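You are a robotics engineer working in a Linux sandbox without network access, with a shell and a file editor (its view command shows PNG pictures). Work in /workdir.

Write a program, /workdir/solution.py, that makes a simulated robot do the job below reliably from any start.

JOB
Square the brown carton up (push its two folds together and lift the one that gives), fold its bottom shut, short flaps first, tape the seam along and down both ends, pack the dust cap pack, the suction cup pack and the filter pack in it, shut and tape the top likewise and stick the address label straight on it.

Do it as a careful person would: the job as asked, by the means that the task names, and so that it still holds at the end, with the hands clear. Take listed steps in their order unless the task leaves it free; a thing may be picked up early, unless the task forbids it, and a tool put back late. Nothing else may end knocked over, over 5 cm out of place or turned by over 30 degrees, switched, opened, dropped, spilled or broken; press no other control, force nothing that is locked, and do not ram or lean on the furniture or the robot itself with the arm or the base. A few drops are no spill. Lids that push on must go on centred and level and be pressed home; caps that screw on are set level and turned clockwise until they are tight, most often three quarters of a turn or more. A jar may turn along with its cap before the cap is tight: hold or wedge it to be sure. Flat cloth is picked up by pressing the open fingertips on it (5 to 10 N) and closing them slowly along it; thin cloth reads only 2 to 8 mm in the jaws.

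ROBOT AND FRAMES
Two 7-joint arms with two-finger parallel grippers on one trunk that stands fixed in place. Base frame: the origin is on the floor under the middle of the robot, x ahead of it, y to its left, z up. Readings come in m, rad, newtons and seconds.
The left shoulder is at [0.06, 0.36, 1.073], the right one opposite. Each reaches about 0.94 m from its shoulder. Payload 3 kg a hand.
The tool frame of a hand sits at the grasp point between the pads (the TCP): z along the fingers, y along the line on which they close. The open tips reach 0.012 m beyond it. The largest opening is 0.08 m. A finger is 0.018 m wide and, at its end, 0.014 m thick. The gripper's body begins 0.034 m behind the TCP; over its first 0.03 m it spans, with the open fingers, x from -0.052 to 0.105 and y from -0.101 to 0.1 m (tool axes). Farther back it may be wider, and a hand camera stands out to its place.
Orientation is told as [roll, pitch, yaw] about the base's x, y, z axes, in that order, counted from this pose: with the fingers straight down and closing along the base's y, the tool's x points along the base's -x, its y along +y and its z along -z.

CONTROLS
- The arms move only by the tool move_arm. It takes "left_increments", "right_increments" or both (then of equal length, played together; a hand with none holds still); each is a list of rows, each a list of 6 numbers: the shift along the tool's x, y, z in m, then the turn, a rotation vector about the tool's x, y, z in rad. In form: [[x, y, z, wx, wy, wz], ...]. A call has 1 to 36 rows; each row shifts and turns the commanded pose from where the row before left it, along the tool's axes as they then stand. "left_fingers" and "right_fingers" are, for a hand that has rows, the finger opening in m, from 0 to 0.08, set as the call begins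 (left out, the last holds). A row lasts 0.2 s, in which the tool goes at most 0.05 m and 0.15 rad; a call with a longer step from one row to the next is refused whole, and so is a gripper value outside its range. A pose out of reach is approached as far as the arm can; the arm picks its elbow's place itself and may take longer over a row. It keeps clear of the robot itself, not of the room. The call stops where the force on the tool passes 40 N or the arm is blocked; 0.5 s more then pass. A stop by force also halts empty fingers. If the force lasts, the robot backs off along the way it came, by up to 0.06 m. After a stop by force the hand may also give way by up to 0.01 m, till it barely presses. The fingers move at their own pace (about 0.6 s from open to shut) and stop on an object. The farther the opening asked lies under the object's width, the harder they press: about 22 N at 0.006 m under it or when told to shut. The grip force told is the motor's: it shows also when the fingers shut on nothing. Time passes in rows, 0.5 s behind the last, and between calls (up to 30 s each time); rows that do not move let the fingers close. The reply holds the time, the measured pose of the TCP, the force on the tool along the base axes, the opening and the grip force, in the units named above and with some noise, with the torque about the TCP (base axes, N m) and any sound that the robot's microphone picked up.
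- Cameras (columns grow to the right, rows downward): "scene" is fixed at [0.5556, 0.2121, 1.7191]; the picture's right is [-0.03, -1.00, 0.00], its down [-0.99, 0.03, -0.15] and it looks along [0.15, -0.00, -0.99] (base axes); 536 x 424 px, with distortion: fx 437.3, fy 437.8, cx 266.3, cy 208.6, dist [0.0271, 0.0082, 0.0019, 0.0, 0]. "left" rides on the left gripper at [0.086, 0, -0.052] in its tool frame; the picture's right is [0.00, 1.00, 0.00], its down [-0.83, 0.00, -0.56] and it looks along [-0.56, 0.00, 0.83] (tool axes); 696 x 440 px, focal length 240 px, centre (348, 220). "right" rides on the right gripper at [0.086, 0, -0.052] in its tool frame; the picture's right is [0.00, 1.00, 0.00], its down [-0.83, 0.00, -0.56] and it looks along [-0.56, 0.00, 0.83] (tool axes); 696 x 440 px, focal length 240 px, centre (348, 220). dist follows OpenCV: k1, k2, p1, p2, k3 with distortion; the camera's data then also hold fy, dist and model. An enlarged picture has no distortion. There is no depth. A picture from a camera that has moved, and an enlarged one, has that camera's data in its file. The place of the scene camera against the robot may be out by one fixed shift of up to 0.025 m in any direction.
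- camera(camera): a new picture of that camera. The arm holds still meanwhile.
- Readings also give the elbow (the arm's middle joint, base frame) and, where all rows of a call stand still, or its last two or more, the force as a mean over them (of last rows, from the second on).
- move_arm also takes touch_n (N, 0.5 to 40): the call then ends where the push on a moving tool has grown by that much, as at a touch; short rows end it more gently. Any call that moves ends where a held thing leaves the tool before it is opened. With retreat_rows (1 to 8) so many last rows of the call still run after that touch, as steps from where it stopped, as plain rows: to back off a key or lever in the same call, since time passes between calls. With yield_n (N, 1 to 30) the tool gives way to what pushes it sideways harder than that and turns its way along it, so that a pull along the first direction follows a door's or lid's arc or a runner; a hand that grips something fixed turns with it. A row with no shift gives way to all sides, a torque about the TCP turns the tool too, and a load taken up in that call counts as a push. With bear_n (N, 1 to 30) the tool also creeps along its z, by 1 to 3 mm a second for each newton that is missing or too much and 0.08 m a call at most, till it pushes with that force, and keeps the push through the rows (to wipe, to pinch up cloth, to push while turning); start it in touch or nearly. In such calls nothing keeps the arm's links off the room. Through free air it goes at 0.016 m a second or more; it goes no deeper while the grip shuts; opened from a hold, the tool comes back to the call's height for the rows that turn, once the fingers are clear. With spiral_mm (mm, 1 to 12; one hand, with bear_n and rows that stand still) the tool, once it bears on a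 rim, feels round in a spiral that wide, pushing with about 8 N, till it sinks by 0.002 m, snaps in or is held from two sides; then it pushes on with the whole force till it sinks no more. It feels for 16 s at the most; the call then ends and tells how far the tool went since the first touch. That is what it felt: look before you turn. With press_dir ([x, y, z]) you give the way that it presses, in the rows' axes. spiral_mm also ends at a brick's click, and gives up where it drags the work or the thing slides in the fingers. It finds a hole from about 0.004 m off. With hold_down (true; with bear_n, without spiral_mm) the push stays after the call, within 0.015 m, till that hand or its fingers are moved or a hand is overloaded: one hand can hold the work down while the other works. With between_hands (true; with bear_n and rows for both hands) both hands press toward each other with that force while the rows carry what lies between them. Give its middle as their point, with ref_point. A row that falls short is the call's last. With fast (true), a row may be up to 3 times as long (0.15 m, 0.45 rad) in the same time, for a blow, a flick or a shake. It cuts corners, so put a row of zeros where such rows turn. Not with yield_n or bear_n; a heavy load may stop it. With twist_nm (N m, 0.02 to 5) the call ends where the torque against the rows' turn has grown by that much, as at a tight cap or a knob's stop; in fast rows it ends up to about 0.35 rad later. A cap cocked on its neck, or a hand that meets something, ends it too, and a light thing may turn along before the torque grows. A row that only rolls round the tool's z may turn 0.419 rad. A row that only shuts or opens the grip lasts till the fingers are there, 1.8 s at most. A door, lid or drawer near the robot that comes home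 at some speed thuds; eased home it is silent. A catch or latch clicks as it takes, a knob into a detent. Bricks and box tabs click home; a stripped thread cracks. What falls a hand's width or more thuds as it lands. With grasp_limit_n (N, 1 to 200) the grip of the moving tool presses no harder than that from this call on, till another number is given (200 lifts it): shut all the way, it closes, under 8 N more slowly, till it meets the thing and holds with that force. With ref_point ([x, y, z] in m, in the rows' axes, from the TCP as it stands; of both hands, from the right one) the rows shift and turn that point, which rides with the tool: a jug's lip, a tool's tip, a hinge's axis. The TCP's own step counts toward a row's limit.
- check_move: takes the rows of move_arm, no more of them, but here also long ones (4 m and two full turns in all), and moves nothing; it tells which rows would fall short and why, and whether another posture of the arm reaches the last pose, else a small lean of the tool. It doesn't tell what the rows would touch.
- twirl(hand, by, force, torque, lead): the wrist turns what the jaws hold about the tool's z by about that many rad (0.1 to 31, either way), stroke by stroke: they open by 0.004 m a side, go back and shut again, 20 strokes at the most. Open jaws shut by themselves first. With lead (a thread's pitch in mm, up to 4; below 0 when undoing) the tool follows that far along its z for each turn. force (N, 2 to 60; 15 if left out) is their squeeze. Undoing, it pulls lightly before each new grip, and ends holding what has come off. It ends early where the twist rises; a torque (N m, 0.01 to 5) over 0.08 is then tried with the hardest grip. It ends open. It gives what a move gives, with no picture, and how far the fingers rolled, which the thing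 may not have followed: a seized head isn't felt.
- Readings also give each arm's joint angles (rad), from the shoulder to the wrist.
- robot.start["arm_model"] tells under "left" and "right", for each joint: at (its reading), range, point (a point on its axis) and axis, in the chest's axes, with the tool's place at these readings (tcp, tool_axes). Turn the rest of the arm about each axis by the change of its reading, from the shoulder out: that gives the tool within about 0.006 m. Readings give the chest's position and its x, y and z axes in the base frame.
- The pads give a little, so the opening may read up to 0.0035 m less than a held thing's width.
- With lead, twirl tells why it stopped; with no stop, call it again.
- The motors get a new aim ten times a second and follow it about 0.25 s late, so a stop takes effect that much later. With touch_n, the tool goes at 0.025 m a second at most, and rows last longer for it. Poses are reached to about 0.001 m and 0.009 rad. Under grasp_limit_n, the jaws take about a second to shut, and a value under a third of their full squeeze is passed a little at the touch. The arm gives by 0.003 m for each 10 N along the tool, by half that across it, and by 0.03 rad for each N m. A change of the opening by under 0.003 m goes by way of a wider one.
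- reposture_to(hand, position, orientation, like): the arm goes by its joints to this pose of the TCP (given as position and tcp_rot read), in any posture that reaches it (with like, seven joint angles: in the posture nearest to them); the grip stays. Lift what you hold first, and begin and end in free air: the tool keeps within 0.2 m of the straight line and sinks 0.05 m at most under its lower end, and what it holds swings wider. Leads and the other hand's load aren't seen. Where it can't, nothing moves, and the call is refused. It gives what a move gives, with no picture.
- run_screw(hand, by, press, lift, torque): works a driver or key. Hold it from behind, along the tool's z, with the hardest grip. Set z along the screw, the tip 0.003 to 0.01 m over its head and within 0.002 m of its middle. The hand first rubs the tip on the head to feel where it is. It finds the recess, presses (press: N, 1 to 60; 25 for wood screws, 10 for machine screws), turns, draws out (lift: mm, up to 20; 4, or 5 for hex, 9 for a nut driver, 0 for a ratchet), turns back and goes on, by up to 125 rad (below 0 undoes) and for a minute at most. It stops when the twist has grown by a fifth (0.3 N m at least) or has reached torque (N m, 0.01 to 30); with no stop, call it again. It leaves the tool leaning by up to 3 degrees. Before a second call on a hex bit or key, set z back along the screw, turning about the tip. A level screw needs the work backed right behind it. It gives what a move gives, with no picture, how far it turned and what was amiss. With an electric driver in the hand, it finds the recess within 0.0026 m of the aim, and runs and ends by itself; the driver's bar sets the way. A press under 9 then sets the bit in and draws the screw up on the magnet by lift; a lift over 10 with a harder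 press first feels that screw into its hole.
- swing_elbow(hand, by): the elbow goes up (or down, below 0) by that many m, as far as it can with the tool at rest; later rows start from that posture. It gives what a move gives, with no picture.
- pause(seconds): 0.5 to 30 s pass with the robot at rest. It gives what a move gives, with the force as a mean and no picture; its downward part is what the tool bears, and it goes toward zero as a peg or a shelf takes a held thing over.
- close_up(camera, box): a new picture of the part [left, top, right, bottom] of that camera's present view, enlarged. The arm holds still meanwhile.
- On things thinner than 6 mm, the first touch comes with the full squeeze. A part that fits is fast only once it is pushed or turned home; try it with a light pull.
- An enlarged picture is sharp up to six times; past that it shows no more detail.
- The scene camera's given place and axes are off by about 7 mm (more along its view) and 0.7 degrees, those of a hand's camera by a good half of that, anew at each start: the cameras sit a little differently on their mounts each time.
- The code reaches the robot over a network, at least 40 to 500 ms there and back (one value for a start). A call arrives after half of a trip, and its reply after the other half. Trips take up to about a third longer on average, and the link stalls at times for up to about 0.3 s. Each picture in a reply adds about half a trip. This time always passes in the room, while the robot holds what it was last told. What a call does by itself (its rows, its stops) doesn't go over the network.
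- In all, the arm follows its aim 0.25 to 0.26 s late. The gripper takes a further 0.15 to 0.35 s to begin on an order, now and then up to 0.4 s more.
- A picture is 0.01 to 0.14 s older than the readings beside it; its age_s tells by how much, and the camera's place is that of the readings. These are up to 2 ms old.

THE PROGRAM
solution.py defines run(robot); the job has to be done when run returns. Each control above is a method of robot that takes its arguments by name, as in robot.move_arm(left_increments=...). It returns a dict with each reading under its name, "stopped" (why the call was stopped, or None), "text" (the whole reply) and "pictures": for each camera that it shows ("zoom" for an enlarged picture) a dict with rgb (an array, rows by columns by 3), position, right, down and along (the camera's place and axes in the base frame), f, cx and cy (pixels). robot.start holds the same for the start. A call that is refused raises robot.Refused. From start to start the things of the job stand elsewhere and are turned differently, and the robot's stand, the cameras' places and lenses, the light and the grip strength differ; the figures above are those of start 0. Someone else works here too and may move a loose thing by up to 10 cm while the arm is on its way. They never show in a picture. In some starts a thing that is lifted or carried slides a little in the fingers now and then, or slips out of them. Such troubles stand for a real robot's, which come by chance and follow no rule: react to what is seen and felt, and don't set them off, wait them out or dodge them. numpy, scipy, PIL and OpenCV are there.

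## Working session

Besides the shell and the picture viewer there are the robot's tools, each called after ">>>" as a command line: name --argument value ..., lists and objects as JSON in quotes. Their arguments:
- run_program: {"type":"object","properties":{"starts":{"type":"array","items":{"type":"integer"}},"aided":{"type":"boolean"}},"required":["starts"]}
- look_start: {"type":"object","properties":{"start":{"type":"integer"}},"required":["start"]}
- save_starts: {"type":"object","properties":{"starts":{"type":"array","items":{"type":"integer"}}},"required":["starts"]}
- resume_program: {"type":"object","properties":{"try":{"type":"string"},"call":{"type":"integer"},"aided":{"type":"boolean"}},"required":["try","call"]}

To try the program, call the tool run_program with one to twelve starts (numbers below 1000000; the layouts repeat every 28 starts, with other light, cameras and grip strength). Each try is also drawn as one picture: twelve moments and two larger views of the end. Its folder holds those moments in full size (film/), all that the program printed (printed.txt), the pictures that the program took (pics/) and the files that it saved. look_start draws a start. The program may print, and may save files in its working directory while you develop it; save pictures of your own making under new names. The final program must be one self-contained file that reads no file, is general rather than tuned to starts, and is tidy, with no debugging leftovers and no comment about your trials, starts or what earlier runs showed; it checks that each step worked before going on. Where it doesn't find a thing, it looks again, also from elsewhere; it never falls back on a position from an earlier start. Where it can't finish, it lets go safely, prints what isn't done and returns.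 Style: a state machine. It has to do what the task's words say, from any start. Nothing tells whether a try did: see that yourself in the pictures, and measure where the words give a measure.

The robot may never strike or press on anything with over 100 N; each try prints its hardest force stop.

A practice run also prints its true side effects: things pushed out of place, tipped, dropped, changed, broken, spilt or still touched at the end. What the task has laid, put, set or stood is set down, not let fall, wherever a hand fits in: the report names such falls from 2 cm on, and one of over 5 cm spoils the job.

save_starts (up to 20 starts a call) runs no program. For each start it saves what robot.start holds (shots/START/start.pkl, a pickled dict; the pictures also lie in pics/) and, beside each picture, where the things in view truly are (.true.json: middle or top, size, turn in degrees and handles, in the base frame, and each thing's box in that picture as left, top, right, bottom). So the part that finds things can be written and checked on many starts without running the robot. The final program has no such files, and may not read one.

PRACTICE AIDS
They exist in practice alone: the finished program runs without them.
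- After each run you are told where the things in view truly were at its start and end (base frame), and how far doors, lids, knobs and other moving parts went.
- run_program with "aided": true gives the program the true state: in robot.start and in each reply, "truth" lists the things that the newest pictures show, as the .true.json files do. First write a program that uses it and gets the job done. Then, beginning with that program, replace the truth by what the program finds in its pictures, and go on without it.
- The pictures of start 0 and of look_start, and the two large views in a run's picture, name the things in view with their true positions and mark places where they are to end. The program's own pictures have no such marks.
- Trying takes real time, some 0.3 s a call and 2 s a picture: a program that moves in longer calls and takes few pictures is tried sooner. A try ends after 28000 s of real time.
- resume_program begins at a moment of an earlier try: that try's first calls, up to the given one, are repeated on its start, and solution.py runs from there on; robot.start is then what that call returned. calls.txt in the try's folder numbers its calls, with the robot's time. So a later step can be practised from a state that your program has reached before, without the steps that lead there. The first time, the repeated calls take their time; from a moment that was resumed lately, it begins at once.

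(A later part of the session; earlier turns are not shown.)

```bash
cd /workdir; cat src/a0_core.py src/b1_things.py
```

```text
import copy
import math
import re
from collections import Counter, namedtuple
from itertools import zip_longest

import cv2
import numpy as np
from scipy.stats import theilslopes
from scipy.spatial.transform import Rotation

X, Y, Z = np.eye(3)
HANDS = ('left', 'right')
SIDE = {'left': 1, 'right': -1}
SHOULDER = {'left': np.array([0.06, 0.36, 1.073]), 'right': np.array([0.06, -0.36, 1.073])}
FINGERS_DOWN = np.diag([-1.0, 1.0, -1.0])
TABLE, ABOVE_ALL = 0.74, 1.06
REST = {'left': (0.52, 0.56, 1.1), 'right': (0.45, -0.4, 1.1)}
AT_EASE = {'left': (-0.4, -0.16, 0.0, 2.17, 0.0, 1.12, -0.76), 'right': (-0.1, -0.5, 0.0, 2.5, 0.0, 1.15, -0.45)}


# ---------------------------------------------------------------- geometry

def vec(*values):
    return np.array(values, float)


def unit(v):
    return np.asarray(v, float) / np.linalg.norm(v)


def sin(degrees):
    return math.sin(math.radians(degrees))


def cos(degrees):
    return math.cos(math.radians(degrees))


def rot(axis, degrees):
    return cv2.Rodrigues(unit(axis) * math.radians(degrees))[0]


def heading(degrees):
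    return vec(cos(degrees), sin(degrees), 0)


def bearing(v):
    return math.degrees(math.atan2(v[1], v[0]))


def wrap(angle, middle=0.0, period=360.0):
    return (angle - middle + period / 2) % period - period / 2 + middle


def level(p, z):
    return vec(p[0], p[1], z)


def down(yaw=0.0):
    return rot(Z, yaw) @ FINGERS_DOWN


def axes(z, x):
    """The tool's axes with its z along z and its x as near to x as can be."""
    z = unit(z)
    x = unit(x - z * np.dot(x, z))
    return np.column_stack([x, np.cross(z, x), z])


def placed(point, local, R):
    """The tool pose with axes R that brings the tool's point `local` to `point`."""
    return point - R @ local, R


def tilt_and_yaw(hand, R):
    """Splits a tool orientation into a tilt and a yaw within the range of that hand's wrist."""
    axis = vec(R[1, 2], -R[0, 2], 0)
    size = np.linalg.norm(axis)
    tilt = axis / size * math.atan2(size, -R[2, 2]) if size > 1e-9 else np.zeros(3)
    upright = cv2.Rodrigues(-tilt)[0] @ R
    return np.r_[tilt, math.radians(wrap(bearing(-upright[:, 0]), -50 if hand == 'left' else 70))]


def from_tilt_and_yaw(w):
    return cv2.Rodrigues(w[:3])[0] @ down(math.degrees(w[3]))


RIM = np.array([(a, b, 0) for a in range(-2, 3) for b in range(-2, 3) if 2 in (abs(a), abs(b))]) / 4


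class Block:
    """A box that stands on the table; its size is length (along its yaw), width and height."""

    def __init__(self, middle, yaw, size):
        self.middle, self.yaw, self.size = level(middle, TABLE + size[2] / 2), yaw, np.array(size, float)
        self.axes = rot(Z, yaw)
        self.along, self.across = self.axes.T[:2]

    def at(self, along=0.0, across=0.0, up=0.0):
        return self.middle + along * self.along + across * self.across + up * Z

    def outline(self):
        """Points round its foot."""
        return level(self.middle, TABLE) + (RIM * self.size) @ self.axes.T

    def distance(self, points):
        """From the nearest of the points to the box; below zero inside."""
        beyond = ((points - self.middle) @ self.axes)
        beyond[:, :2] = abs(beyond[:, :2])
        beyond -= self.size / 2
        return float((np.linalg.norm(np.maximum(beyond, 0), axis=1) + np.minimum(beyond.max(axis=1), 0)).min())

    def gap_to(self, other):
        return min(self.distance(other.outline()), other.distance(self.outline()))


# ---------------------------------------------------------------- the arms

BODY = np.array([(side * x, y, z) for side in (-1, 1) for x, z in ((0.021, -0.034), (0.031, -0.075), (0.03, -0.108))
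                 for y in np.linspace(-0.102, 0.102, 13)]
                + [(x, y, z) for y in (-0.018, 0, 0.018)
                   for x, z in ((-0.054, -0.045), (-0.054, -0.085), (0.076, -0.062), (0.095, -0.049), (0.11, -0.069))]
                + [(0.046 * cos(a), 0.046 * sin(a), z) for a in range(0, 360, 30) for z in (-0.11, -0.16)])


def hand_points(pose, opening):
    """Points on the outside of a hand at this pose."""
    fingers = [(x, side * (opening / 2 + y), z) for x in (-0.009, 0.009) for side in (-1, 1)
               for y, z in ((0, 0.012), (0.0145, 0.012), (0.016, -0.01), (0.026, -0.022))]
    return pose[0] + np.vstack([BODY, fingers]) @ pose[1].T


def reach_left(hand, pose):
    """How much farther the arm could stretch at this pose; below zero also where the wrist cannot turn so far."""
    p, R = pose
    wrist = p - 0.2104 * R[:, 2] - SHOULDER[hand]
    depth = wrist @ R[:, 2]
    stretch = math.hypot(np.linalg.norm(wrist - depth * R[:, 2]) - 0.088, depth)
    yaw = math.degrees(tilt_and_yaw(hand, R)[3]) - bearing(wrist)
    return 0.715 - stretch if abs(yaw + 45 * SIDE[hand]) < 145 else -1.0


def within_reach(hand, p, R):
    """The pose, drawn toward the shoulder as far as the arm's length asks."""
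    while -1 < reach_left(hand, (p, R)) < 0.012:
        p = p + 0.005 * unit(level(SHOULDER[hand] - p, 0))
    return p, R


def high(hand, p, R):
    return within_reach(hand, level(p, max(p[2], ABOVE_ALL)), R)


def at_rest(hand):
    return vec(*REST[hand]), down(-20 * SIDE[hand])


class Trouble(Exception):
    """A step did not go as planned."""


class OutOfReach(Trouble):
    """An arm could not follow its way."""


def require(condition, complaint):
    if not condition:
        raise Trouble(complaint)


class Arms:
    """Moves the hands through poses (position, axes) given in the base frame."""

    def __init__(self, robot):
        self.robot = robot
        self.reply = robot.start
        self.heard = ''

    def call(self, name, **arguments):
        try:
            reply = getattr(self.robot, name)(**arguments)
        except self.robot.Refused as refusal:
            raise Trouble(f'{name} was refused: {refusal}')
        if 'left_position' in reply:
            self.reply = reply
        self.heard += ' '.join(re.findall(r'heard: (.*)', reply['text']))
        return reply

    def pose(self, hand):
        turn = Rotation.from_euler('xyz', self.reply[hand + '_tcp_rot']).as_matrix()
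        return vec(*self.reply[hand + '_position']), turn @ FINGERS_DOWN

    def point(self, hand, local):
        p, R = self.pose(hand)
        return p + R @ local

    def force(self, hand):
        return vec(*self.reply.get(hand + '_mean force', self.reply[hand + '_wrist_force']))

    def gap(self, hand):
        return self.reply[hand + '_finger_gap']

    def roll_left(self, hand):
        """By how many degrees the last joint can still turn upward."""
        return math.degrees(self.robot.start['arm_model'][hand]['range'][-1][1] - self.reply[hand + '_joint angles'][-1])

    def _stages(self, ways):
        """The poses of all hands, stage by stage; None in a pose keeps that part of the pose before."""
        stages = [{hand: self.pose(hand) for hand in ways}]
        for poses in zip_longest(*ways.values(), fillvalue=(None, None)):
            stages.append({hand: [old if new is None else new for old, new in zip(stages[-1][hand], pose)]
                           for hand, pose in zip(ways, poses)})
        return stages[1:]

    def _rows(self, stages, step, turn):
        """Rows of equal number for all hands, and for each row the stage that it leads to."""
        now = {hand: self.pose(hand) for hand in stages[0]}
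        rows, leads_to = {hand: [] for hand in now}, []
        for i, stage in enumerate(stages):
            legs, count = {}, 1
            for hand, (p1, R1) in stage.items():
                p0, R0 = now[hand]
                w0, w1 = tilt_and_yaw(hand, R0), tilt_and_yaw(hand, R1)
                if np.trace(R0.T @ R1) > 1:
                    w1[3] = wrap(w1[3], w0[3], 2 * math.pi)
                swing = np.linalg.norm(w1[:3] - w0[:3])
                angle = math.hypot(swing, abs(w1[3] - w0[3]) + swing * min(1, np.linalg.norm(w0[:3] + w1[:3]) / 4))
                count = max(count, math.ceil(np.linalg.norm(p1 - p0) / step - 0.05), math.ceil(angle / turn - 0.05))
                legs[hand] = p0, p1, w0, w1
            leads_to += [i] * count
            for hand, (p0, p1, w0, w1) in legs.items():
                for k in range(1, count + 1):
                    p, R = p0 + (p1 - p0) * k / count, from_tilt_and_yaw(w0 + (w1 - w0) * k / count)
                    before, turned = now[hand]
                    rows[hand].append([*(turned.T @ (p - before)), *Rotation.from_matrix(turned.T @ R).as_rotvec()])
                    now[hand] = p, R
        return rows, leads_to

    def _play(self, rows, fingers, press, options):
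        """Plays the rows until they end or are stopped; returns the index of the row that fell short, if one did."""
        first = next(iter(rows))
        for i in range(0, len(rows[first]), 36):
            arguments = {hand + '_increments': r[i:i + 36] for hand, r in rows.items()}
            if fingers is not None and i == 0:
                arguments.update({hand + '_fingers': fingers[hand] if isinstance(fingers, dict) else fingers for hand in rows})
            if press is not None:
                arguments['press_dir'] = (self.pose(first)[1].T @ unit(press)).tolist()
            reply = self.call('move_arm', **arguments, **options)
            short = re.search(r'out of reach.*?row (\d+)', reply['text'])
            if reply['stopped']:
                break
            if short:
                return i + int(short[1]) - 1
        return None

    def off(self, hand, pose):
        """How far the hand is from the pose; a turn counts by the arc of a point 0.15 m from its axis."""
        p, R = self.pose(hand)
        return max(np.linalg.norm(p - pose[0]), 0.15 * Rotation.from_matrix(R.T @ pose[1]).magnitude())

    def move(self, ways, fingers=None, step=0.04, turn=0.13, hold=0, press=None, slack=0.006, **options):
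        """Plays the ways {hand: [pose, ...]} together; tells whether a touch ended them.

        `press` is the direction of bear_n in the base frame; `slack` is how far short of a pose the arm may stay."""
        stages = self._stages(ways)
        for _ in range(4):
            rows, leads_to = self._rows(stages, step, turn)
            short = self._play({hand: np.array(r + [[0.0] * 6] * hold).tolist() for hand, r in rows.items()}, fingers, press, options)
            stopped = self.reply['stopped']
            require(not stopped or 'touch_n' in options and 'as was asked' in stopped, stopped)
            if short is None:
                return bool(stopped)
            stages = stages[leads_to[min(short, len(leads_to) - 1)]:]
            while all(self.off(hand, pose) < slack for hand, pose in stages[0].items()):
                if len(stages) == 1:
                    return False
                stages = stages[1:]
        raise OutOfReach('a pose was out of reach')

    def go(self, hand, *way, **options):
        return self.move({hand: list(way)}, **options)

    def shift(self, hand, by, **options):
        return self.go(hand, (self.pose(hand)[0] + by, None), **options)

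    def shift_both(self, by, **options):
        return self.move({hand: [(self.pose(hand)[0] + by(hand), None)] for hand in HANDS}, **options)

    def travel(self, goals, **options):
        """Brings the hands {hand: pose} to their poses by way of a height that clears everything on the table.

        Arms that cannot get there from their posture are first set at ease."""
        def ways():
            return {hand: [high(hand, *self.pose(hand)), high(hand, *goal), within_reach(hand, *goal)] for hand, goal in goals.items()}

        try:
            self.move(ways(), slack=0.03, **options)
        except OutOfReach:
            for hand in goals:
                self.ease(hand)
            self.move(ways(), slack=0.03, **options)

    def ease(self, hand):
        """Takes the hand up and to its place of rest by the joints, which ends with all of them far from their limits."""
        self.go(hand, high(hand, *self.pose(hand)), slack=1)
        self.reposture(hand, at_rest(hand), AT_EASE[hand])

    def withdraw(self, *hands):
        self.travel({hand: at_rest(hand) for hand in hands})

    def grip(self, hand, opening, rows=5, **options):
        self.go(hand, (None, None), fingers=opening, hold=rows - 1, **options)

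    def reposture(self, hand, pose, like):
        """Goes to the pose by the joints, in the posture nearest to `like`; stays if there is no such way."""
        turn = Rotation.from_matrix(pose[1] @ FINGERS_DOWN).as_euler('xyz')
        try:
            reply = self.call('reposture_to', hand=hand, position=pose[0].tolist(), orientation=turn.tolist(), like=list(like))
        except Trouble:
            return
        require(not reply['stopped'], reply['stopped'])


# ---------------------------------------------------------------- the things

LONG, SHORT, FLAP, CARD = 0.2235, 0.153, 0.075, 0.004
SHORT_CREASE, LONG_CREASE = 0.0445, 0.0485
FLAT = (0.37, 0.246, 0.011)
PACKS = {'dust cap pack': (0.085, 0.052, 0.04), 'suction cup pack': (0.08, 0.05, 0.036), 'filter pack': (0.09, 0.048, 0.032)}
GUN = (0.307, 0.125, 0.058)
LABEL, FEEDER = (0.114, 0.076, 0.075), (0.118, 0.12, 0.075)

# How the squared carton can stand: the size of its hull, and the middle of its walls (along from the hull's, above the table).
Stance = namedtuple('Stance', 'size offset height top')
TUBE = Stance((0.247, 0.157, 0.2275), 0.0, 0.1135, 'wall')
UPENDED = Stance((0.2275, 0.157, 0.247), 0.0, 0.1235, 'open')
UPENDED_SHUT = Stance((0.2275, 0.157, 0.174), 0.0, 0.1235, 'shut')
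UPENDED_AJAR = Stance((0.2275, 0.157, 0.174), 0.0, 0.1235, 'ajar')
ON_END = Stance((0.174, 0.157, 0.2275), 0.0365, 0.1135, 'wall')
UPRIGHT = Stance((0.2275, 0.157, 0.174), 0.0, 0.0505, 'open')
UPRIGHT_WIDE = Stance((0.2275, 0.157, 0.174), 0.0, 0.0505, 'left flap out')
UPRIGHT_SHUT = Stance((0.2275, 0.157, 0.101), 0.0, 0.0505, 'shut')
UPRIGHT_AJAR = Stance((0.2275, 0.157, 0.101), 0.0, 0.0505, 'ajar')


class Carton(Block):
    """The squared carton; its middle is that of its walls, and its long walls run along its yaw.

    Its skew is how many degrees its corners are off square."""

    def __init__(self, middle, yaw, stance, skew=0.0):
        super().__init__(middle, yaw, stance.size)
        self.stance, self.skew = stance, skew
        self.hull = Block(self.at(-stance.offset), yaw, stance.size)
        self.middle = level(middle, TABLE + stance.height)

    def as_in(self, stance):
        return Carton(self.middle, self.yaw, stance)


Table = namedtuple('Table', 'near right left')
TABLE_LENGTH = 1.2


class Hold:
    """How far a held thing has slid and turned from where it was meant to lie in the tool frame."""

    def __init__(self, slide=(0.0, 0.0, 0.0), turn=0.0):
        self.slide, self.angle, self.turn = vec(*slide), turn, rot(Y, turn)

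    def point(self, local):
        return self.slide + self.turn @ local

    def placed(self, point, local, R):
        return placed(point, self.point(local), R @ self.turn.T)


def corners(block):
    return block.middle + np.array([(a, b, c) for a in (-1, 1) for b in (-1, 1) for c in (-1, 1)]) * block.size / 2 @ block.axes.T
```

```bash
cd /workdir; cat src/b2_edges.py src/b3_find.py
```

```text
# ---------------------------------------------------------------- fitting edges to pictures

# Colours are told on a log scale: lightness, red over green, green over blue.
COLOUR_AXES = np.array([[1 / 3, 1 / 3, 1 / 3], [1.5, -1.5, 0], [0, 1.5, -1.5]], np.float32)
ANY, LIGHTER, DARKER, REDDER, YELLOWER = np.zeros(3), X, -X, Y, Z
WHITER = LIGHTER / 4 - YELLOWER / 2
CAMERA = vec(0.086, 0, -0.052)
CAMERA_AXES = np.column_stack([Y, vec(-0.827, 0, -0.5625), vec(-0.5625, 0, 0.827)])
PICTURE = vec(696, 440)
TABLE_TOP = TABLE * Z, np.eye(3)


def sample(image, pixels):
    """The image's values at these places; zero beyond its border."""
    places = pixels.reshape(-1, 1, 2).astype(np.float32)
    values = [cv2.remap(image, places[i:i + 32000], None, cv2.INTER_LINEAR) for i in range(0, len(places), 32000)]
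    return np.concatenate(values).reshape(pixels.shape[:-1] + image.shape[2:])


class View:
    """A hand camera's picture."""

    def __init__(self, rgb, position, axes, focal, centre):
        self.rgb, self.position, self.axes, self.focal, self.centre = rgb, position, axes, focal, centre
        self.colour = np.log(rgb.astype(np.float32) + 12) @ COLOUR_AXES.T
        self.open = np.ones(rgb.shape[:2], np.float32)
        self._slopes = {}

    def pixels(self, points):
        local = (points - self.position) @ self.axes
        return self.focal * local[..., :2] / np.maximum(local[..., 2:], 1e-3) + self.centre

    def hide(self, points):
        """Leaves out of account what lies behind the hull of these points."""
        points = points[(points - self.position) @ self.axes[:, 2] > 0.02]
        if len(points) > 2:
            cv2.fillConvexPoly(self.open, cv2.convexHull(self.pixels(points).astype(np.int32)), 0)
            self._slopes = {}

    def near(self, mask, pixels):
        """The same view, of which only the surroundings of the mask count."""
        view = copy.copy(self)
        view.open, view._slopes = self.open * (cv2.distanceTransform(np.uint8(~mask), cv2.DIST_L2, 3) <= pixels), {}
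        return view

    def slopes(self, blur):
        """The change of colour along the rows and down the columns, scaled so that a step shows by its height."""
        blur = 2 ** (round(2 * math.log2(max(blur, 1))) / 2)
        if blur not in self._slopes:
            smooth = cv2.GaussianBlur(self.colour, (0, 0), blur)
            self._slopes[blur] = [np.gradient(smooth, axis=axis) * self.open[..., None] * (2.5 * blur) for axis in (1, 0)]
        return self._slopes[blur]

    def contrast(self, edges, blur):
        """How clearly each edge shows when the picture is blurred by that many metres, from -1 to 1."""
        start, end, tint, face, other_face = np.moveaxis(edges, -2, 0)
        first, last, sight = self.pixels(start), self.pixels(end), self.position - start
        pixels = first[..., None, :] + (last - first)[..., None, :] * (np.arange(0.5, 6)[:, None] / 6)
        run = (last - first) / (np.linalg.norm(last - first, axis=-1, keepdims=True) + 1)
        depth = max(0.05, -np.mean(sight @ self.axes[:, 2]))
        right, below = (sample(slope, pixels).mean(axis=-2) for slope in self.slopes(blur * self.focal / depth))
        step = right * run[..., 1:] - below * run[..., :1]
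        step = np.where(tint.any(axis=-1), (step * tint).sum(axis=-1), np.linalg.norm(step, axis=-1))
        return step / (abs(step) + 0.25) * (np.maximum((face * sight).sum(axis=-1), (other_face * sight).sum(axis=-1)) > 0)


def edge(start, end, tint=ANY, faces=(Z, Z), piece=1.0):
    """A straight edge between two faces, cut into pieces. Its left side has this tint compared with its right."""
    marks = np.linspace(start, end, math.ceil(np.linalg.norm(np.subtract(end, start)) / piece) + 1)
    return np.array([(a, b, tint, *faces) for a, b in zip(marks, marks[1:])], float)


def ring(points, tint, **options):
    """The edges of a flat patch whose corners are given anticlockwise."""
    return np.vstack([edge(a, b, tint, **options) for a, b in zip(points, np.roll(points, -1, axis=0))])


def rectangle(along, across, height):
    return [(along[i], across[j], height) for i, j in ((0, 0), (1, 0), (1, 1), (0, 1))]


def box_edges(size, piece=1.0):
    half, edges = vec(*size) / 2, []
    for run, first, second in ((X, Y, Z), (Y, Z, X), (Z, X, Y)):
        for faces in ((a * first, b * second) for a in (-1, 1) for b in (-1, 1)):
            middle = (faces[0] + faces[1] + Z) * half
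            edges.append(edge(middle - run * half, middle + run * half, ANY, faces, piece))
    return np.vstack(edges)


def posed(edges, places, frame=TABLE_TOP):
    """The edges in the base frame for each place (x, y, yaw) in the plane of the frame."""
    turns = frame[1] @ Rotation.from_euler('z', places[:, 2:3], degrees=True).as_matrix()
    moved = (edges.reshape(-1, 5 * edges.shape[-3], 3) @ turns.transpose(0, 2, 1)).reshape(len(places), -1, 5, 3)
    moved[:, :, :2] += (frame[0] + places[:, :2] @ frame[1].T[:2])[:, None, None]
    moved[:, :, 2] = edges[..., 2, :]
    return moved


def grid(middle, spans, steps):
    ranges = [m + step * np.arange(-round(span / step), round(span / step) + 1) for m, span, step in zip(middle, spans, steps)]
    return np.stack(np.meshgrid(*ranges), axis=-1).reshape(-1, len(ranges))


def rate(views, edges_at, places, blur):
    """The mean contrast of the edges at each of the places."""
    batches = map(edges_at, np.array_split(places, len(places) // 1000 + 1))
    return np.concatenate([np.mean([view.contrast(edges, blur).mean(axis=1) for view in views], axis=0) for edges in batches])


def candidates(views, edges_at, middle, spans, steps, count=12):
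    """The best places of a grid that lie apart from each other."""
    places, best = grid(middle, spans, steps), []
    scores = rate(views, edges_at, places, 0.55 * steps[0])
    for _ in range(count):
        best.append(places[scores.argmax()])
        scores[(abs(places - best[-1]) < 1.5 * vec(*steps)).all(axis=1)] = -1
    return np.array(best)


def refine(views, edges_at, places, steps, least_blur=0.0):
    """Climbs from these places in ever finer steps; returns the best place and its mean contrast."""
    steps = vec(*steps)
    while steps[0] > 0.0003:
        steps = steps / 1.6
        for _ in range(2):
            tried = places[:, None] + grid(0 * steps, steps, steps)
            blur = max(least_blur, 0.8 * steps[0])
            scores = rate(views, edges_at, tried.reshape(-1, len(steps)), blur).reshape(len(places), -1)
            places, scores = tried[np.arange(len(places)), scores.argmax(axis=1)], scores.max(axis=1)
        places = places[np.argsort(-scores)[:max(3, len(places) // 2)]]
    return places[0], scores.max()


def locate(views, edges, middle, spans, steps, least_blur=0.0, frame=TABLE_TOP):
    """The place (x, y, yaw) within the spans at which the edges fit best, and their mean contrast there."""
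    def edges_at(places):
        return posed(edges, places, frame)

    return refine(views, edges_at, candidates(views, edges_at, middle, spans, steps), steps, least_blur)


# ---------------------------------------------------------------- finding things in pictures

def groove(start, end, width):
    aside = np.cross(Z, unit(np.subtract(end, start))) * width / 2
    return np.vstack([edge(start - aside, end - aside, DARKER, piece=0.12), edge(start + aside, end + aside, LIGHTER, piece=0.12)])


def disc(x, y, height, radius, tint):
    """Short tangents all round a disc."""
    return np.vstack([edge(*[vec(x, y, height) + radius * heading(angle + aside) for aside in (-12, 12)], tint)
                      for angle in range(0, 360, 45)])


PAD_LINES = (((0.009, 0.0404, 0.0095), (0.009, 0.0496, 0.0095), (0.009, 0.0496, -0.0054)),
             ((0.009, 0.0489, -0.0054), (-0.009, 0.0489, -0.0054), (-0.009, 0.0404, -0.0054), (-0.009, 0.0404, 0.0006)))
PAD_EDGES = np.vstack([edge(vec(*a) * (1, side, 1), vec(*b) * (1, side, 1), side * LIGHTER, (-Z, -Z))
                       for side in (-1, 1) for line in PAD_LINES for a, b in zip(line, line[1:])])
SLIT_EDGES = np.vstack([groove(vec(-0.0355, side * 0.047, 0.009), vec(-0.0355, side * 0.122, 0.009), 0.0055) for side in (-1, 1)])
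FLAT_EDGES = np.vstack([SLIT_EDGES, SLIT_EDGES, ring(rectangle((-0.184, 0.184), (-0.123, 0.123), 0.009), ANY, piece=0.13)]
                       + [groove(vec(a, side * crease, 0.009), vec(b, side * crease, 0.009), 0.006) for side in (-1, 1)
                          for a, b, crease in ((-0.18, -0.04, SHORT_CREASE), (-0.03, 0.18, LONG_CREASE))])
HANDLE = rectangle((-0.1525, -0.0215), (-0.0295, -0.0085), 0.037)
GUN_EDGES = np.vstack([ring(HANDLE, REDDER, piece=0.045), disc(0.0345, 0.009, 0.057, 0.037, (REDDER - YELLOWER) / 2)])
HELD_LABEL_EDGES = ring([(0.038, 0, 0.106), (-0.038, 0, 0.106), (-0.038, 0, -0.008), (0.038, 0, -0.008)], LIGHTER / 2,
                        piece=0.04, faces=(Y, -Y))
HANDLE_WIDTH, HANDLE_RIM, HANDLE_END = 0.022, -0.0068, vec(-0.0147, 0, -0.0118)
BESIDE_TAPE = np.linspace(0.036, 0.055, 9)
TABLE_EDGES = np.vstack([edge(0.9 * Y, 0 * Y, YELLOWER, piece=0.1), edge(0 * X, 0.4 * X, YELLOWER, piece=0.1)])


def mount_error(view, pose):
    """How the camera sits off its stated place, told by the open fingers' pads: shift in the tool frame, and roll."""
    def edges_at(errors):
        turns = Rotation.from_rotvec(-np.radians(errors[:, 3:]) * CAMERA_AXES[:, 2]).as_matrix()
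        edges = np.repeat(PAD_EDGES[None], len(errors), axis=0)
        ends = (PAD_EDGES[:, :2] - CAMERA - errors[:, None, None, :3]) @ turns.transpose(0, 2, 1)[:, None] + CAMERA
        edges[:, :, :2], edges[:, :, 3:] = pose[0] + ends @ pose[1].T, -pose[1][:, 2]
        return edges

    steps = (0.0015, 0.0015, 0.0015, 1)
    error, contrast = refine([view], edges_at, candidates([view], edges_at, np.zeros(4), (0.014, 0.011, 0.015, 0), steps, 6), steps)
    return error if contrast > 0.45 else None


def flat_in(views, guess, spans):
    steps = (0.006, 0.006, 3)
    places = candidates(views, lambda places: posed(SLIT_EDGES, places), (*guess.middle[:2], guess.yaw), spans, steps, 40)
    place, contrast = refine(views, lambda places: posed(FLAT_EDGES, places), places, steps, 0.0012 * len(views))
    return Block(place, place[2], FLAT), contrast


def gun_in(views, guess, spans):
    place, contrast = locate(views, GUN_EDGES, (*guess.middle[:2], guess.yaw), spans, (0.01, 0.01, 6))
    return Block(place, place[2], GUN), contrast


def label_in(views, guess, spans, tint=LIGHTER / 4):
    """The label, lying level at the height of the guess; the tint sets it off from what it lies on."""
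    edges = ring(rectangle((-0.0575, 0.0575), (-0.0385, 0.0385), guess.size[2]), tint)
    place, contrast = locate(views, edges, (*guess.middle[:2], guess.yaw), spans, (0.009, 0.009, 8))
    return Block(place, place[2], guess.size), contrast


def carton_edges(stance):
    lying = stance.top == 'wall'
    edges = box_edges(stance.size - (vec(0.004, 0.001, 0) if lying else vec(0.007, 0.001, 0)), 0.12)
    edges[:, :2] -= stance.offset * X
    crease = stance.height + LONG_CREASE
    if stance.top == 'shut':
        edges = np.vstack([edges] + 2 * [groove(vec(-0.105, 0, stance.size[2]), vec(0.105, 0, stance.size[2]), 0.003)])
    if stance.top == 'ajar':
        for side in (-1, 1):
            hinge, tip = vec(0, side * SHORT / 2, crease), vec(0, side * (SHORT / 2 - FLAP * sin(45)), crease + FLAP * cos(45))
            rim = [hinge - 0.11 * X, tip - 0.11 * X, tip + 0.11 * X, hinge + 0.11 * X]
            edges = np.vstack([edges] + [edge(a, b, piece=0.12) for a, b in zip(rim, rim[1:])])
    if stance.top == 'left flap out':
        edges = np.vstack([edges[edges[:, :2, 1].min(axis=1) < 0.07],
                           edge(vec(-0.105, SHORT / 2, crease), vec(0.105, SHORT / 2, crease), piece=0.12)])
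    return edges


def carton_in(views, guess, spans):
    edges, height = carton_edges(guess.stance), guess.stance.height

    def edges_at(places):
        slant = np.outer(Z, Y) if guess.stance.top == 'wall' else np.outer(Y, X)
        skewed = np.repeat(edges[None], len(places), axis=0)
        skewed[:, :, :2] += (edges[:, :2] - height * Z) @ slant * np.radians(places[:, 3, None, None, None])
        return posed(skewed, places)

    places = candidates(views, edges_at, (*guess.middle[:2], guess.yaw, 0), (*spans, 0), (0.01, 0.01, 5, 1), 8)
    place, contrast = refine(views, edges_at, places, (0.01, 0.01, 5, 3), 0.0018)
    return Carton(place, place[2], guess.stance, place[3]), contrast


def likeness(name, colour):
    """How far each colour, told against the table's, is that of this pack: 0 to 1."""
    red, yellow = colour[..., 1], colour[..., 2]
    margin = {'dust cap pack': np.minimum(red - 1.5 * yellow - 0.35, red + 0.1),
              'suction cup pack': np.minimum(red - 0.15, yellow - 0.1),
              'filter pack': -red - yellow - 0.85}[name]
    return np.clip(margin / 0.3, 0, 1)


def pack_in(views, name, area, shapes):
    """The pack, lying in one of these shapes, where its colour is densest in the area (low x, y, high x, y)."""
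    points = np.stack(np.meshgrid(*[np.arange(area[i], area[i + 2], 0.005) for i in (0, 1)], [TABLE + 0.025]), axis=-1)[:, :, 0]
    votes = np.mean([sample(likeness(name, view.colour) * view.open, view.pixels(points)) for view in views], axis=0)
    votes = cv2.GaussianBlur(votes, (0, 0), 4, borderType=cv2.BORDER_CONSTANT)
    x, y, _ = points.reshape(-1, 3)[votes.argmax()]
    views = [view.near(likeness(name, view.colour) > 0.5, 0.012 * view.focal / np.linalg.norm(view.position - (x, y, TABLE)))
             for view in views]
    fits = [(*locate(views, box_edges(shape), (x, y, 0), (0.024, 0.024, 90), (0.004, 0.004, 6), 0.0005 * len(views)), shape) for shape in shapes]
    place, contrast, shape = max(fits, key=lambda fit: fit[1])
    return Block(place, place[2], shape), contrast, votes.max()


def hold_in(view, pose, edges, spans):
    """How a held thing lies between the fingers, from its edges as they lie in the tool frame when it has not moved."""
    edges = edges.copy()
    edges[:, [0, 1, 3, 4]] = edges[:, [0, 1, 3, 4]][..., [2, 0, 1]]
    (z, x, angle), contrast = locate([view], edges, (0, 0, 0), spans, (0.002, 0.002, 2), frame=(pose[0], pose[1][:, [2, 0, 1]]))
    return Hold((x, 0, z), angle), contrast


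def tape_shows(views, point, across):
    """Whether the tape covers this point of a face: it is yellower than the card on both sides of it, or it gleams."""
    def colour(view, offsets):
        return np.median(sample(view.colour, view.pixels(point + np.outer(offsets, across))), axis=0)

    steps = [colour(view, np.linspace(-0.014, 0.014, 15)) - (colour(view, -BESIDE_TAPE) + colour(view, BESIDE_TAPE)) / 2 for view in views]
    return any(step[2] > 0.15 or step[0] > 0.25 for step in steps)


def handle_in(view, pose):
    """How the tape gun lies in the fingers: the nearer its red handle is to the camera, the wider it looks.

    A gun that has swung far comes to rest with its handle against the camera."""
    _, patches = cv2.connectedComponents(np.uint8(likeness('dust cap pack', view.colour) > 0.5))
    middle = patches[100:300, 330:366]
    if np.mean(middle > 0) < 0.5:
        return None
    handle = patches == np.bincount(middle[middle > 0]).argmax()
    if handle[:280].sum(axis=1).max() > 280:
        return Hold(turn=20)
    change = np.linalg.norm(np.gradient(cv2.blur(view.rgb.astype(np.float32), (1, 7)), axis=1), axis=2) ** 2

    def border(row, column):
        columns = np.arange(column - 4, column + 5).clip(0, change.shape[1] - 1)
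        return np.average(columns, weights=change[row, columns] + 1e-6)

    def ray(column, row):
        return pose[1].T @ view.axes @ vec(*(vec(column, row) - view.centre) / view.focal, 1)

    camera, points = pose[1].T @ (view.position - pose[0]), []
    for row in np.flatnonzero(handle[:280].any(axis=1))[5::5]:
        left, right = (border(row, column) for column in np.flatnonzero(handle[row])[[0, -1]])
        points.append(camera + ray((left + right) / 2, row) * view.focal * HANDLE_WIDTH / max(right - left, 1))
    x, _, z = np.transpose(points)
    slope = theilslopes(z, x)[0]
    height = np.median(z - slope * x) - HANDLE_RIM
    column = round((left + right) / 2)
    blue = np.log(view.rgb[300:412, column - 10:column + 11, 2].mean(axis=1) + 12)
    end = ray(column, 302 + (blue[:-4] - blue[4:]).argmax())
    end = camera + end * (height + HANDLE_END[2] + slope * camera[0] - camera[2]) / (end[2] - slope * end[0])
    angle = -math.degrees(math.atan(slope))
    return Hold((end - rot(Y, angle) @ HANDLE_END) * (1, 0, 1), angle)
```

```bash
cd /workdir; cat src/b4_sight.py src/c1_tools.py
```

```text
# ---------------------------------------------------------------- looking

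# Places (x, y, z, yaw) from which the hands see the whole table.
OVERVIEWS = ({'left': (0.6, 0.47, 1.08, 0), 'right': (0.6, 0.03, 1.08, 0)},
             {'left': (0.72, 0.33, 1.08, -80), 'right': (0.66, -0.16, 1.08, 60)},
             {'left': (0.62, 0.68, 1.1, -20), 'right': (0.66, 0.05, 1.1, 165)})
NEAR = (0.11, 0.11, 30)
FINGER = ((-0.002, 0.014), (0.017, 0.014), (-0.002, -0.008), (0.04, -0.034), (0.01, -0.034))


def side_axes(hand, across, toward, slant):
    """A hand at its side of the carton, pointing along `toward` and inward, its camera outside."""
    outward = SIDE[hand] * across
    return axes(toward * sin(slant) - outward * cos(slant), outward)


def apart(one, other):
    return np.linalg.norm((one.middle - other.middle)[:2])


class Sight(Arms):

    def __init__(self, robot):
        super().__init__(robot)
        self.mount = {hand: np.zeros(4) for hand in HANDS}
        self.wood = {hand: np.zeros(3, np.float32) for hand in HANDS}
        self.table = None

    def view(self, hand, hide_fingers=True):
        """A new picture from that hand, with colours told against the table's and the hands left out."""
        picture = self.call('camera', camera=hand)['pictures'][hand]
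        p, R = self.pose(hand)
        view = View(picture['rgb'], vec(*picture['position']) + R @ self.mount[hand][:3],
                    np.column_stack([picture[key] for key in ('right', 'down', 'along')]) @ rot(Z, self.mount[hand][3]),
                    picture['f'], vec(picture['cx'], picture['cy']))
        view.colour -= self.wood[hand]
        for side in (-1, 1) if hide_fingers else ():
            view.hide(p + np.array([(x, side * (self.gap(hand) / 2 + y), z) for x in (-0.013, 0.013) for y, z in FINGER]) @ R.T)
        other = HANDS[hand == 'left']
        for part in np.split(hand_points(self.pose(other), self.gap(other)), [len(BODY)]):
            view.hide(part)
        return view

    def overview(self, places, hands=HANDS):
        self.travel({hand: (vec(*places[hand][:3]), down(places[hand][3])) for hand in hands}, fingers=0.08)
        return [self.view(hand) for hand in hands]

    def calibrate(self, hand):
        """Measures how that hand's camera sits on it."""
        self.mount[hand] = np.zeros(4)
        for places in OVERVIEWS:
            self.travel({hand: (vec(*places[hand][:3]), down(places[hand][3]))}, fingers=0.08)
            error = mount_error(self.view(hand, False), self.pose(hand))
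            if error is not None:
                self.mount[hand] = error
                return
        raise Trouble(f'the {hand} camera does not show its fingers')

    def search(self, what, fit, least, hands=HANDS, seen=()):
        """Tries the views at hand, then looks over the table from one side after another, until the fit is good."""
        fits = []
        for places in (None,) * bool(seen) + OVERVIEWS:
            fits.append(fit(self.overview(places, hands) if places else seen))
            if fits[-1][1] > least:
                break
        found, contrast = max(fits, key=lambda result: result[1])
        require(contrast > 0.7 * least, f'the {what} is not to be seen')
        return found

    def track(self, what, guess, look, fit, least, hands=HANDS):
        """Looks at a thing from near; follows it if it has been moved, and searches for it if it is gone.

        A faint fit will do where it confirms what was seen before."""
        for _ in range(4):
            found, contrast = fit(look(guess), guess, NEAR)
            confirmed = apart(found, guess) < 0.012 and abs(found.yaw - guess.yaw) < 5
            if contrast < least * (0.6 if confirmed else 1):
                found = self.search(what, lambda views: fit(views, guess, (0.17, 0.22, 50)), 0.7 * least, hands)
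            elif apart(found, guess) < 0.04 and abs(found.yaw - guess.yaw) < 15:
                return found
            guess = found
        raise Trouble(f'the {what} is not to be seen clearly')

    def find_table(self, views):
        def fit(views):
            return locate(views, TABLE_EDGES, (0.55, -0.18, 0), (0.15, 0.15, 0), (0.01, 0.01, 1), 0.003)

        near, right, _ = self.search('table', fit, 0.12, seen=views)
        self.table = Table(near, right, right + TABLE_LENGTH)
        points = grid((near + 0.18, right + 0.5, TABLE), (0.15, 0.45, 0), (0.01, 0.01, 1))
        for hand, view in zip(HANDS, views):
            pixels = view.pixels(points)
            wood = np.median(sample(view.colour, pixels)[sample(view.open, pixels) > 0.99], axis=0) * np.float32([0, 1, 1])
            self.wood[hand] += wood
            view.colour -= wood

    def find_flat(self, guess):
        def look(flat):
            self.travel({'left': (level(flat.middle - 0.1 * X, 1.02), down())}, fingers=0.08)
            return [self.view('left')]

        return self.track('flat carton', guess, look, flat_in, 0.2)

    def look_at(self, carton, hands=HANDS):
        self.travel({hand: (level(carton.hull.at(0, SIDE[hand] * 0.12), TABLE + carton.size[2] + 0.16),
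                            side_axes(hand, carton.across, -Z, 90)) for hand in hands}, fingers=0.08)
        return [self.view(hand) for hand in hands]

    def find_carton(self, guess, hands=HANDS, stances=()):
        """The carton, in the stance of the guess or in whichever of these fits best."""
        def fit(views, near, spans):
            fits = [carton_in(views, near.as_in(stance), spans) for stance in stances or [guess.stance]]
            return max(fits, key=lambda found: found[1])

        return self.track('carton', guess, lambda carton: self.look_at(carton, hands), fit, 0.17, hands)

    def missing_tape(self, carton):
        """The name of a face on which the tape does not show all along, if there is one."""
        top = carton.at(up=LONG_CREASE + CARD / 2)
        views = self.look_at(carton)
        if not all(tape_shows(views, top + along * carton.along, carton.across) for along in np.linspace(-0.1, 0.1, 9)):
            return 'seam'
        self.withdraw('right')
        for name, way in (('near end', -1), ('far end', 1)):
            self.travel({'left': (level(carton.at(way * 0.13), top[2] + 0.06), down(carton.yaw - 90 - way * 90))})
            views = [self.view('left')]
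            if not all(tape_shows(views, top + way * (LONG + CARD) / 2 * carton.along - depth * Z, carton.across) for depth in (0.015, 0.035)):
                return name
        return None


# ---------------------------------------------------------------- handling the tape gun and the label

TAIL, LABEL_SIDE = 0.046, -0.028


def out_of_reach(gun):
    """The shift that brings the gun within reach of the left hand."""
    return within_reach('left', *gun_grasp(gun))[0] - gun_grasp(gun)[0]


class Sticking(Handling):

    def find_gun(self, guess):
        def look(gun):
            above = within_reach('left', *gun_grasp(gun, 0.15))
            self.travel({'left': (level(above[0], 1.0), above[1])}, fingers=0.08)
            self.reposture('left', above, POSTURE['left'])
            return [self.view('left')]

        return self.track('tape gun', guess, look, gun_in, 0.4, ['left'])

    def gun_hold(self):
        """How the gun lies in the left hand now."""
        hold = handle_in(self.view('left'), self.pose('left'))
        require(hold and abs(self.gap('left') - HANDLE_WIDTH) < 0.006, 'the tape gun is not in the hand')
        return hold

    def grip_gun(self, gun, hold=GUN_HOLD):
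        self.go('left', within_reach('left', *gun_grasp(gun, 0.045, hold)), fingers=0.042)
        require(not self.go('left', gun_grasp(gun, 0, hold), step=0.005, touch_n=8), 'something is in the way of the fingers')
        self.grip('left', 0.0, 8)
        require(abs(self.gap('left') - HANDLE_WIDTH) < 0.005, 'the tape gun is not in the hand')

    def slide_gun(self, gun, by):
        """Slides the gun over the table by the rear of its handle, which is in reach where its middle is not."""
        self.grip_gun(Block(gun.at(-0.07), gun.yaw, GUN), Hold())
        self.shift('left', by, step=0.01)
        self.grip('left', 0.042, 3)
        self.shift('left', 0.05 * Z)
        return Block(gun.middle + by, gun.yaw, GUN)

    def raise_gun(self, gun, carton):
        """Brings the gun upright beside the carton. It is never lifted level: so its weight would twist it in the fingers."""
        p, R = gun_grasp(gun)
        edge = level(gun.at(0, -0.062), TABLE)
        rolled = [(edge + turn @ (p - edge), turn @ R) for turn in (rot(gun.along, angle) for angle in sweep(0, 35, 5))]
        self.go('left', *rolled, (rolled[-1][0] + 0.03 * Z, None), step=0.01)
        beside = GUN_HOLD.placed(level(carton.at(0, 0.25), carton.middle[2] + 0.11), ROLLER,
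                                 rot(carton.across, -10) @ axes(-carton.across, Z))
        way = [(level(p + share * (beside[0] - p), height), rot(heading(gun.yaw + axis), 38) @ R)
               for share, height, axis in ((0.1, 0.9, 0), (0.3, 0.98, -50), (0.5, 1.04, -100), (0.7, 1.08, -140))]
        self.go('left', *way, beside, turn=0.1)

    def put_gun_down(self, place):
        """Lays the gun down as near to the place as the arm reaches; returns where that is."""
        self.go('left', within_reach('left', *gun_grasp(place, 0.22)), turn=0.1, slack=0.03)
        hold = handle_in(self.view('left'), self.pose('left')) or GUN_HOLD
        place = Block(place.middle + out_of_reach(place), place.yaw, GUN)
        self.go('left', within_reach('left', *gun_grasp(place, 0.025, hold)), slack=0.015)
        self.shift('left', -0.04 * Z, step=0.002, touch_n=6)
        self.grip('left', 0.042, 4)
        self.go('left', within_reach('left', *gun_grasp(place, 0.15, hold)), step=0.02, slack=0.03)
        return place

    def lay_tape(self, carton, hold):
        """Runs the gun up the near wall, along the seam and down the far wall, and cuts the tape there.

        `hold` tells how the gun lies in the left hand. The right hand starts on the seam. The push and the
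        gun's lean are kept such that the gun is levered as little as can be in the fingers."""
        ahead, top, roller = carton.along, LONG_CREASE + CARD / 2, hold.point(ROLLER)
        on_walls = np.clip(0.21 * self.reply['left_grip_force'], 4.8, 6)

        def gun(along, up, lean, across=0.0):
            return hold.placed(carton.at(along, across, top + up), ROLLER, rot(carton.across, lean) @ axes(-carton.across, Z))

        def where():
            offset = self.point('left', roller) - carton.at(up=top)
            return offset @ ahead, offset[2]

        def roll(along, up, lean, normal, rows=0, most=7.5, **options):
            """Rolls on while pressing on a face; `normal` is 0 for the top and -90 or 90 for the walls."""
            toward = -Z * cos(normal) - ahead * sin(normal)
            push = min(most, np.interp(normal, [-90, -45, 0, 45, 90], [on_walls, 6, 7.5, 5.5, on_walls - 0.8]))
            if np.linalg.norm(self.force('left')) < 2:  # A wrist that feels next to nothing counts the push from here on.
                push = max(1, push + (self.force('left') - weight) @ toward)
            self.go('left', gun(along, up, lean), step=0.004, turn=0.04, hold=rows, press=toward, bear_n=float(push), slack=0.015, **options)

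        def round_edge(first, leans, done):
            """Rolls round an edge in short steps, each along the face on which the roller is felt to bear; returns the last lean."""
            normal, farthest, lean = first, first, leans[0]
            for _ in range(24):
                (along, up), lag = where(), np.interp(farthest - first, [15, 45, 80], leans) - lean
                lag = min(lag, 0.8 * self.roll_left('left') - 3)
                stride, lean = 0.0035 * (lag < 14), lean + min(lag, 14)
                roll(along + stride * cos(normal), up - stride * sin(normal), lean, normal, 3)
                felt = (self.force('left') - weight) @ np.column_stack([ahead, Z])
                normal = math.degrees(math.atan2(*felt)) + 10 if np.linalg.norm(felt) > 2 else normal + 25
                normal = float(np.clip(normal, first, first + 90))
                farthest = max(farthest, normal)
                if normal > first + 80 and done(*where()):
                    break
            return lean

        def move_right_hand_aside():
            self.shift('right', 0.025 * Z, step=0.005)
            self.shift('right', -0.065 * carton.across, step=0.02)
            self.shift('right', -0.021 * Z, step=0.004)
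            self.shift('right', 0 * Z, hold=8, bear_n=14, press=-Z, hold_down=True)

        def cut():
            self.heard = ''
            for lean in (62, 48, 42, 37, 32, 27):
                roll(where()[0], -TAIL, lean, 90, 3, most=4)
                if 'snap' in self.heard:
                    return

        def leave():
            along, up = where()
            along += np.sign(along) * 0.025
            self.go('left', (self.point('left', 0 * Z) + np.sign(along) * 0.025 * ahead, None), step=0.005, slack=0.05)
            self.go('left', gun(along, 0.06, np.clip(200 * along, -25, 30)), gun(0.05, 0.08, 0, 0.22), step=0.025, slack=0.03)

        self.go('left', gun(0, 0.05, -10, 0.18), gun(-0.15, 0.04, -25), gun(-0.145, -TAIL, -42), turn=0.1, hold=5)
        weight = self.force('left')
        try:
            self.go('left', gun(-0.13, -TAIL, -42), step=0.003)
            roll(-0.128, -TAIL, -42, -90, 14)
            near = where()[0]
            require(abs(near + 0.126) < 0.02, 'the roller does not meet the near wall')
            roll(near, -0.005, -42, -90)
            round_edge(-90, (-42, -35, -10), lambda along, up: along > near + 0.018)
            roll(max(near + 0.03, where()[0]), where()[1], -8, 0, 4, hold_down=True)
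            move_right_hand_aside()
            for along, lean in ((-0.03, 8), (0.04, 22), (0.075, 38), (near + 0.228, 50)):
                roll(along, where()[1], lean, 0)
            lean = round_edge(0, (50, 76, 76), lambda along, up: up < -0.008)
            roll(where()[0], -TAIL, lean, 90)
            cut()
        finally:
            leave()
        self.shift('right', 0.02 * Z, step=0.005)
        self.shift('right', 0.12 * Z - 0.1 * carton.across - 0.1 * X)

    def find_label(self, guess):
        def look(label):
            self.travel({'right': label_grasp(label, 0.04, 0.06)}, fingers=0.056)
            return [self.view('right')]

        return self.track('label', guess, look, label_in, 0.3, ['right'])

    def take_label(self, label):
        """Pinches the end that stands out from the feeder and peels the label off."""
        self.go('right', label_grasp(label, 0.04), fingers=0.056)
        self.go('right', label_grasp(label), step=0.008)
        self.grip('right', 0.0, 7)
        self.go('right', *[label_grasp(label, *place) for place in ((0.03, 0.005), (0.06, 0.035), (0.09, 0.085))], step=0.005)

    def label_hold(self, carton):
        """How the label lies in the right hand, seen from above by the left one; None if it is not there."""
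        self.travel({'right': (carton.at(-0.074, LABEL_SIDE, 0.172), axes(carton.along * cos(30) - Z * sin(30), -carton.across))})
        self.travel({'left': (carton.at(0.07, LABEL_SIDE, 0.25), down(carton.yaw - 180))}, fingers=0.08)
        hold, contrast = hold_in(self.view('left'), self.pose('right'), HELD_LABEL_EDGES, (0.016, 0.016, 24))
        self.shift('left', 0.1 * carton.across)
        return hold if contrast > 0.22 else None

    def lay_label(self, carton, hold):
        """Sets the label's free end on the carton, lowers the rest, and lets go while the left hand holds that end down."""
        top = LONG_CREASE + CARD / 2

        def lowered(angle, pitch, up=0.0):
            point = carton.at(0.057 - 0.072 * cos(angle), LABEL_SIDE, top + 0.002 + 0.072 * sin(angle) + up)
            return hold.placed(point, vec(0, 0, 0.043), axes(carton.along * cos(pitch) - Z * sin(pitch), -carton.across))

        def finger(up, along=0.034, across=0.0):
            R = side_axes('left', rot(Z, -70) @ carton.across, -Z, 59)
            return placed(carton.at(along, LABEL_SIDE + across, top + up), LOWER_EDGE, R)

        self.travel({'left': finger(0.06, 0.08, 0.06)}, fingers=0.002)
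        self.go('right', lowered(42, 30, 0.03))
        self.go('right', *[lowered(*at) for at in ((42, 30), (35, 33), (25, 40), (12, 47))], step=0.005)
        self.go('left', finger(0.025, 0.05), finger(0.005), step=0.015)
        self.shift('left', 0 * Z, hold=8, bear_n=10, press=-Z, hold_down=True)
        self.grip('right', 0.012, 3)
        self.shift('right', -0.03 * self.pose('right')[1][:, 2], step=0.003)
        self.shift('right', 0.05 * Z - 0.1 * carton.along - 0.1 * carton.across)
        self.shift('left', 0.03 * Z, step=0.006)

    def press_label(self, label):
        """Presses the label on with both fingertips, from its far end to its near one."""
        for along in (0.038, 0.0, -0.038):
            p, R = placed(level(label.at(along), TABLE + label.size[2]), TIP, down(label.yaw - 180))
            self.go('left', (level(self.pose('left')[0], p[2] + 0.035), None), (p + 0.035 * Z, R), (p + 0.005 * Z, R), step=0.015, fingers=0.022)
            self.shift('left', 0 * Z, hold=8, bear_n=10, press=-Z)
        self.shift('left', 0.03 * Z, step=0.006)
```

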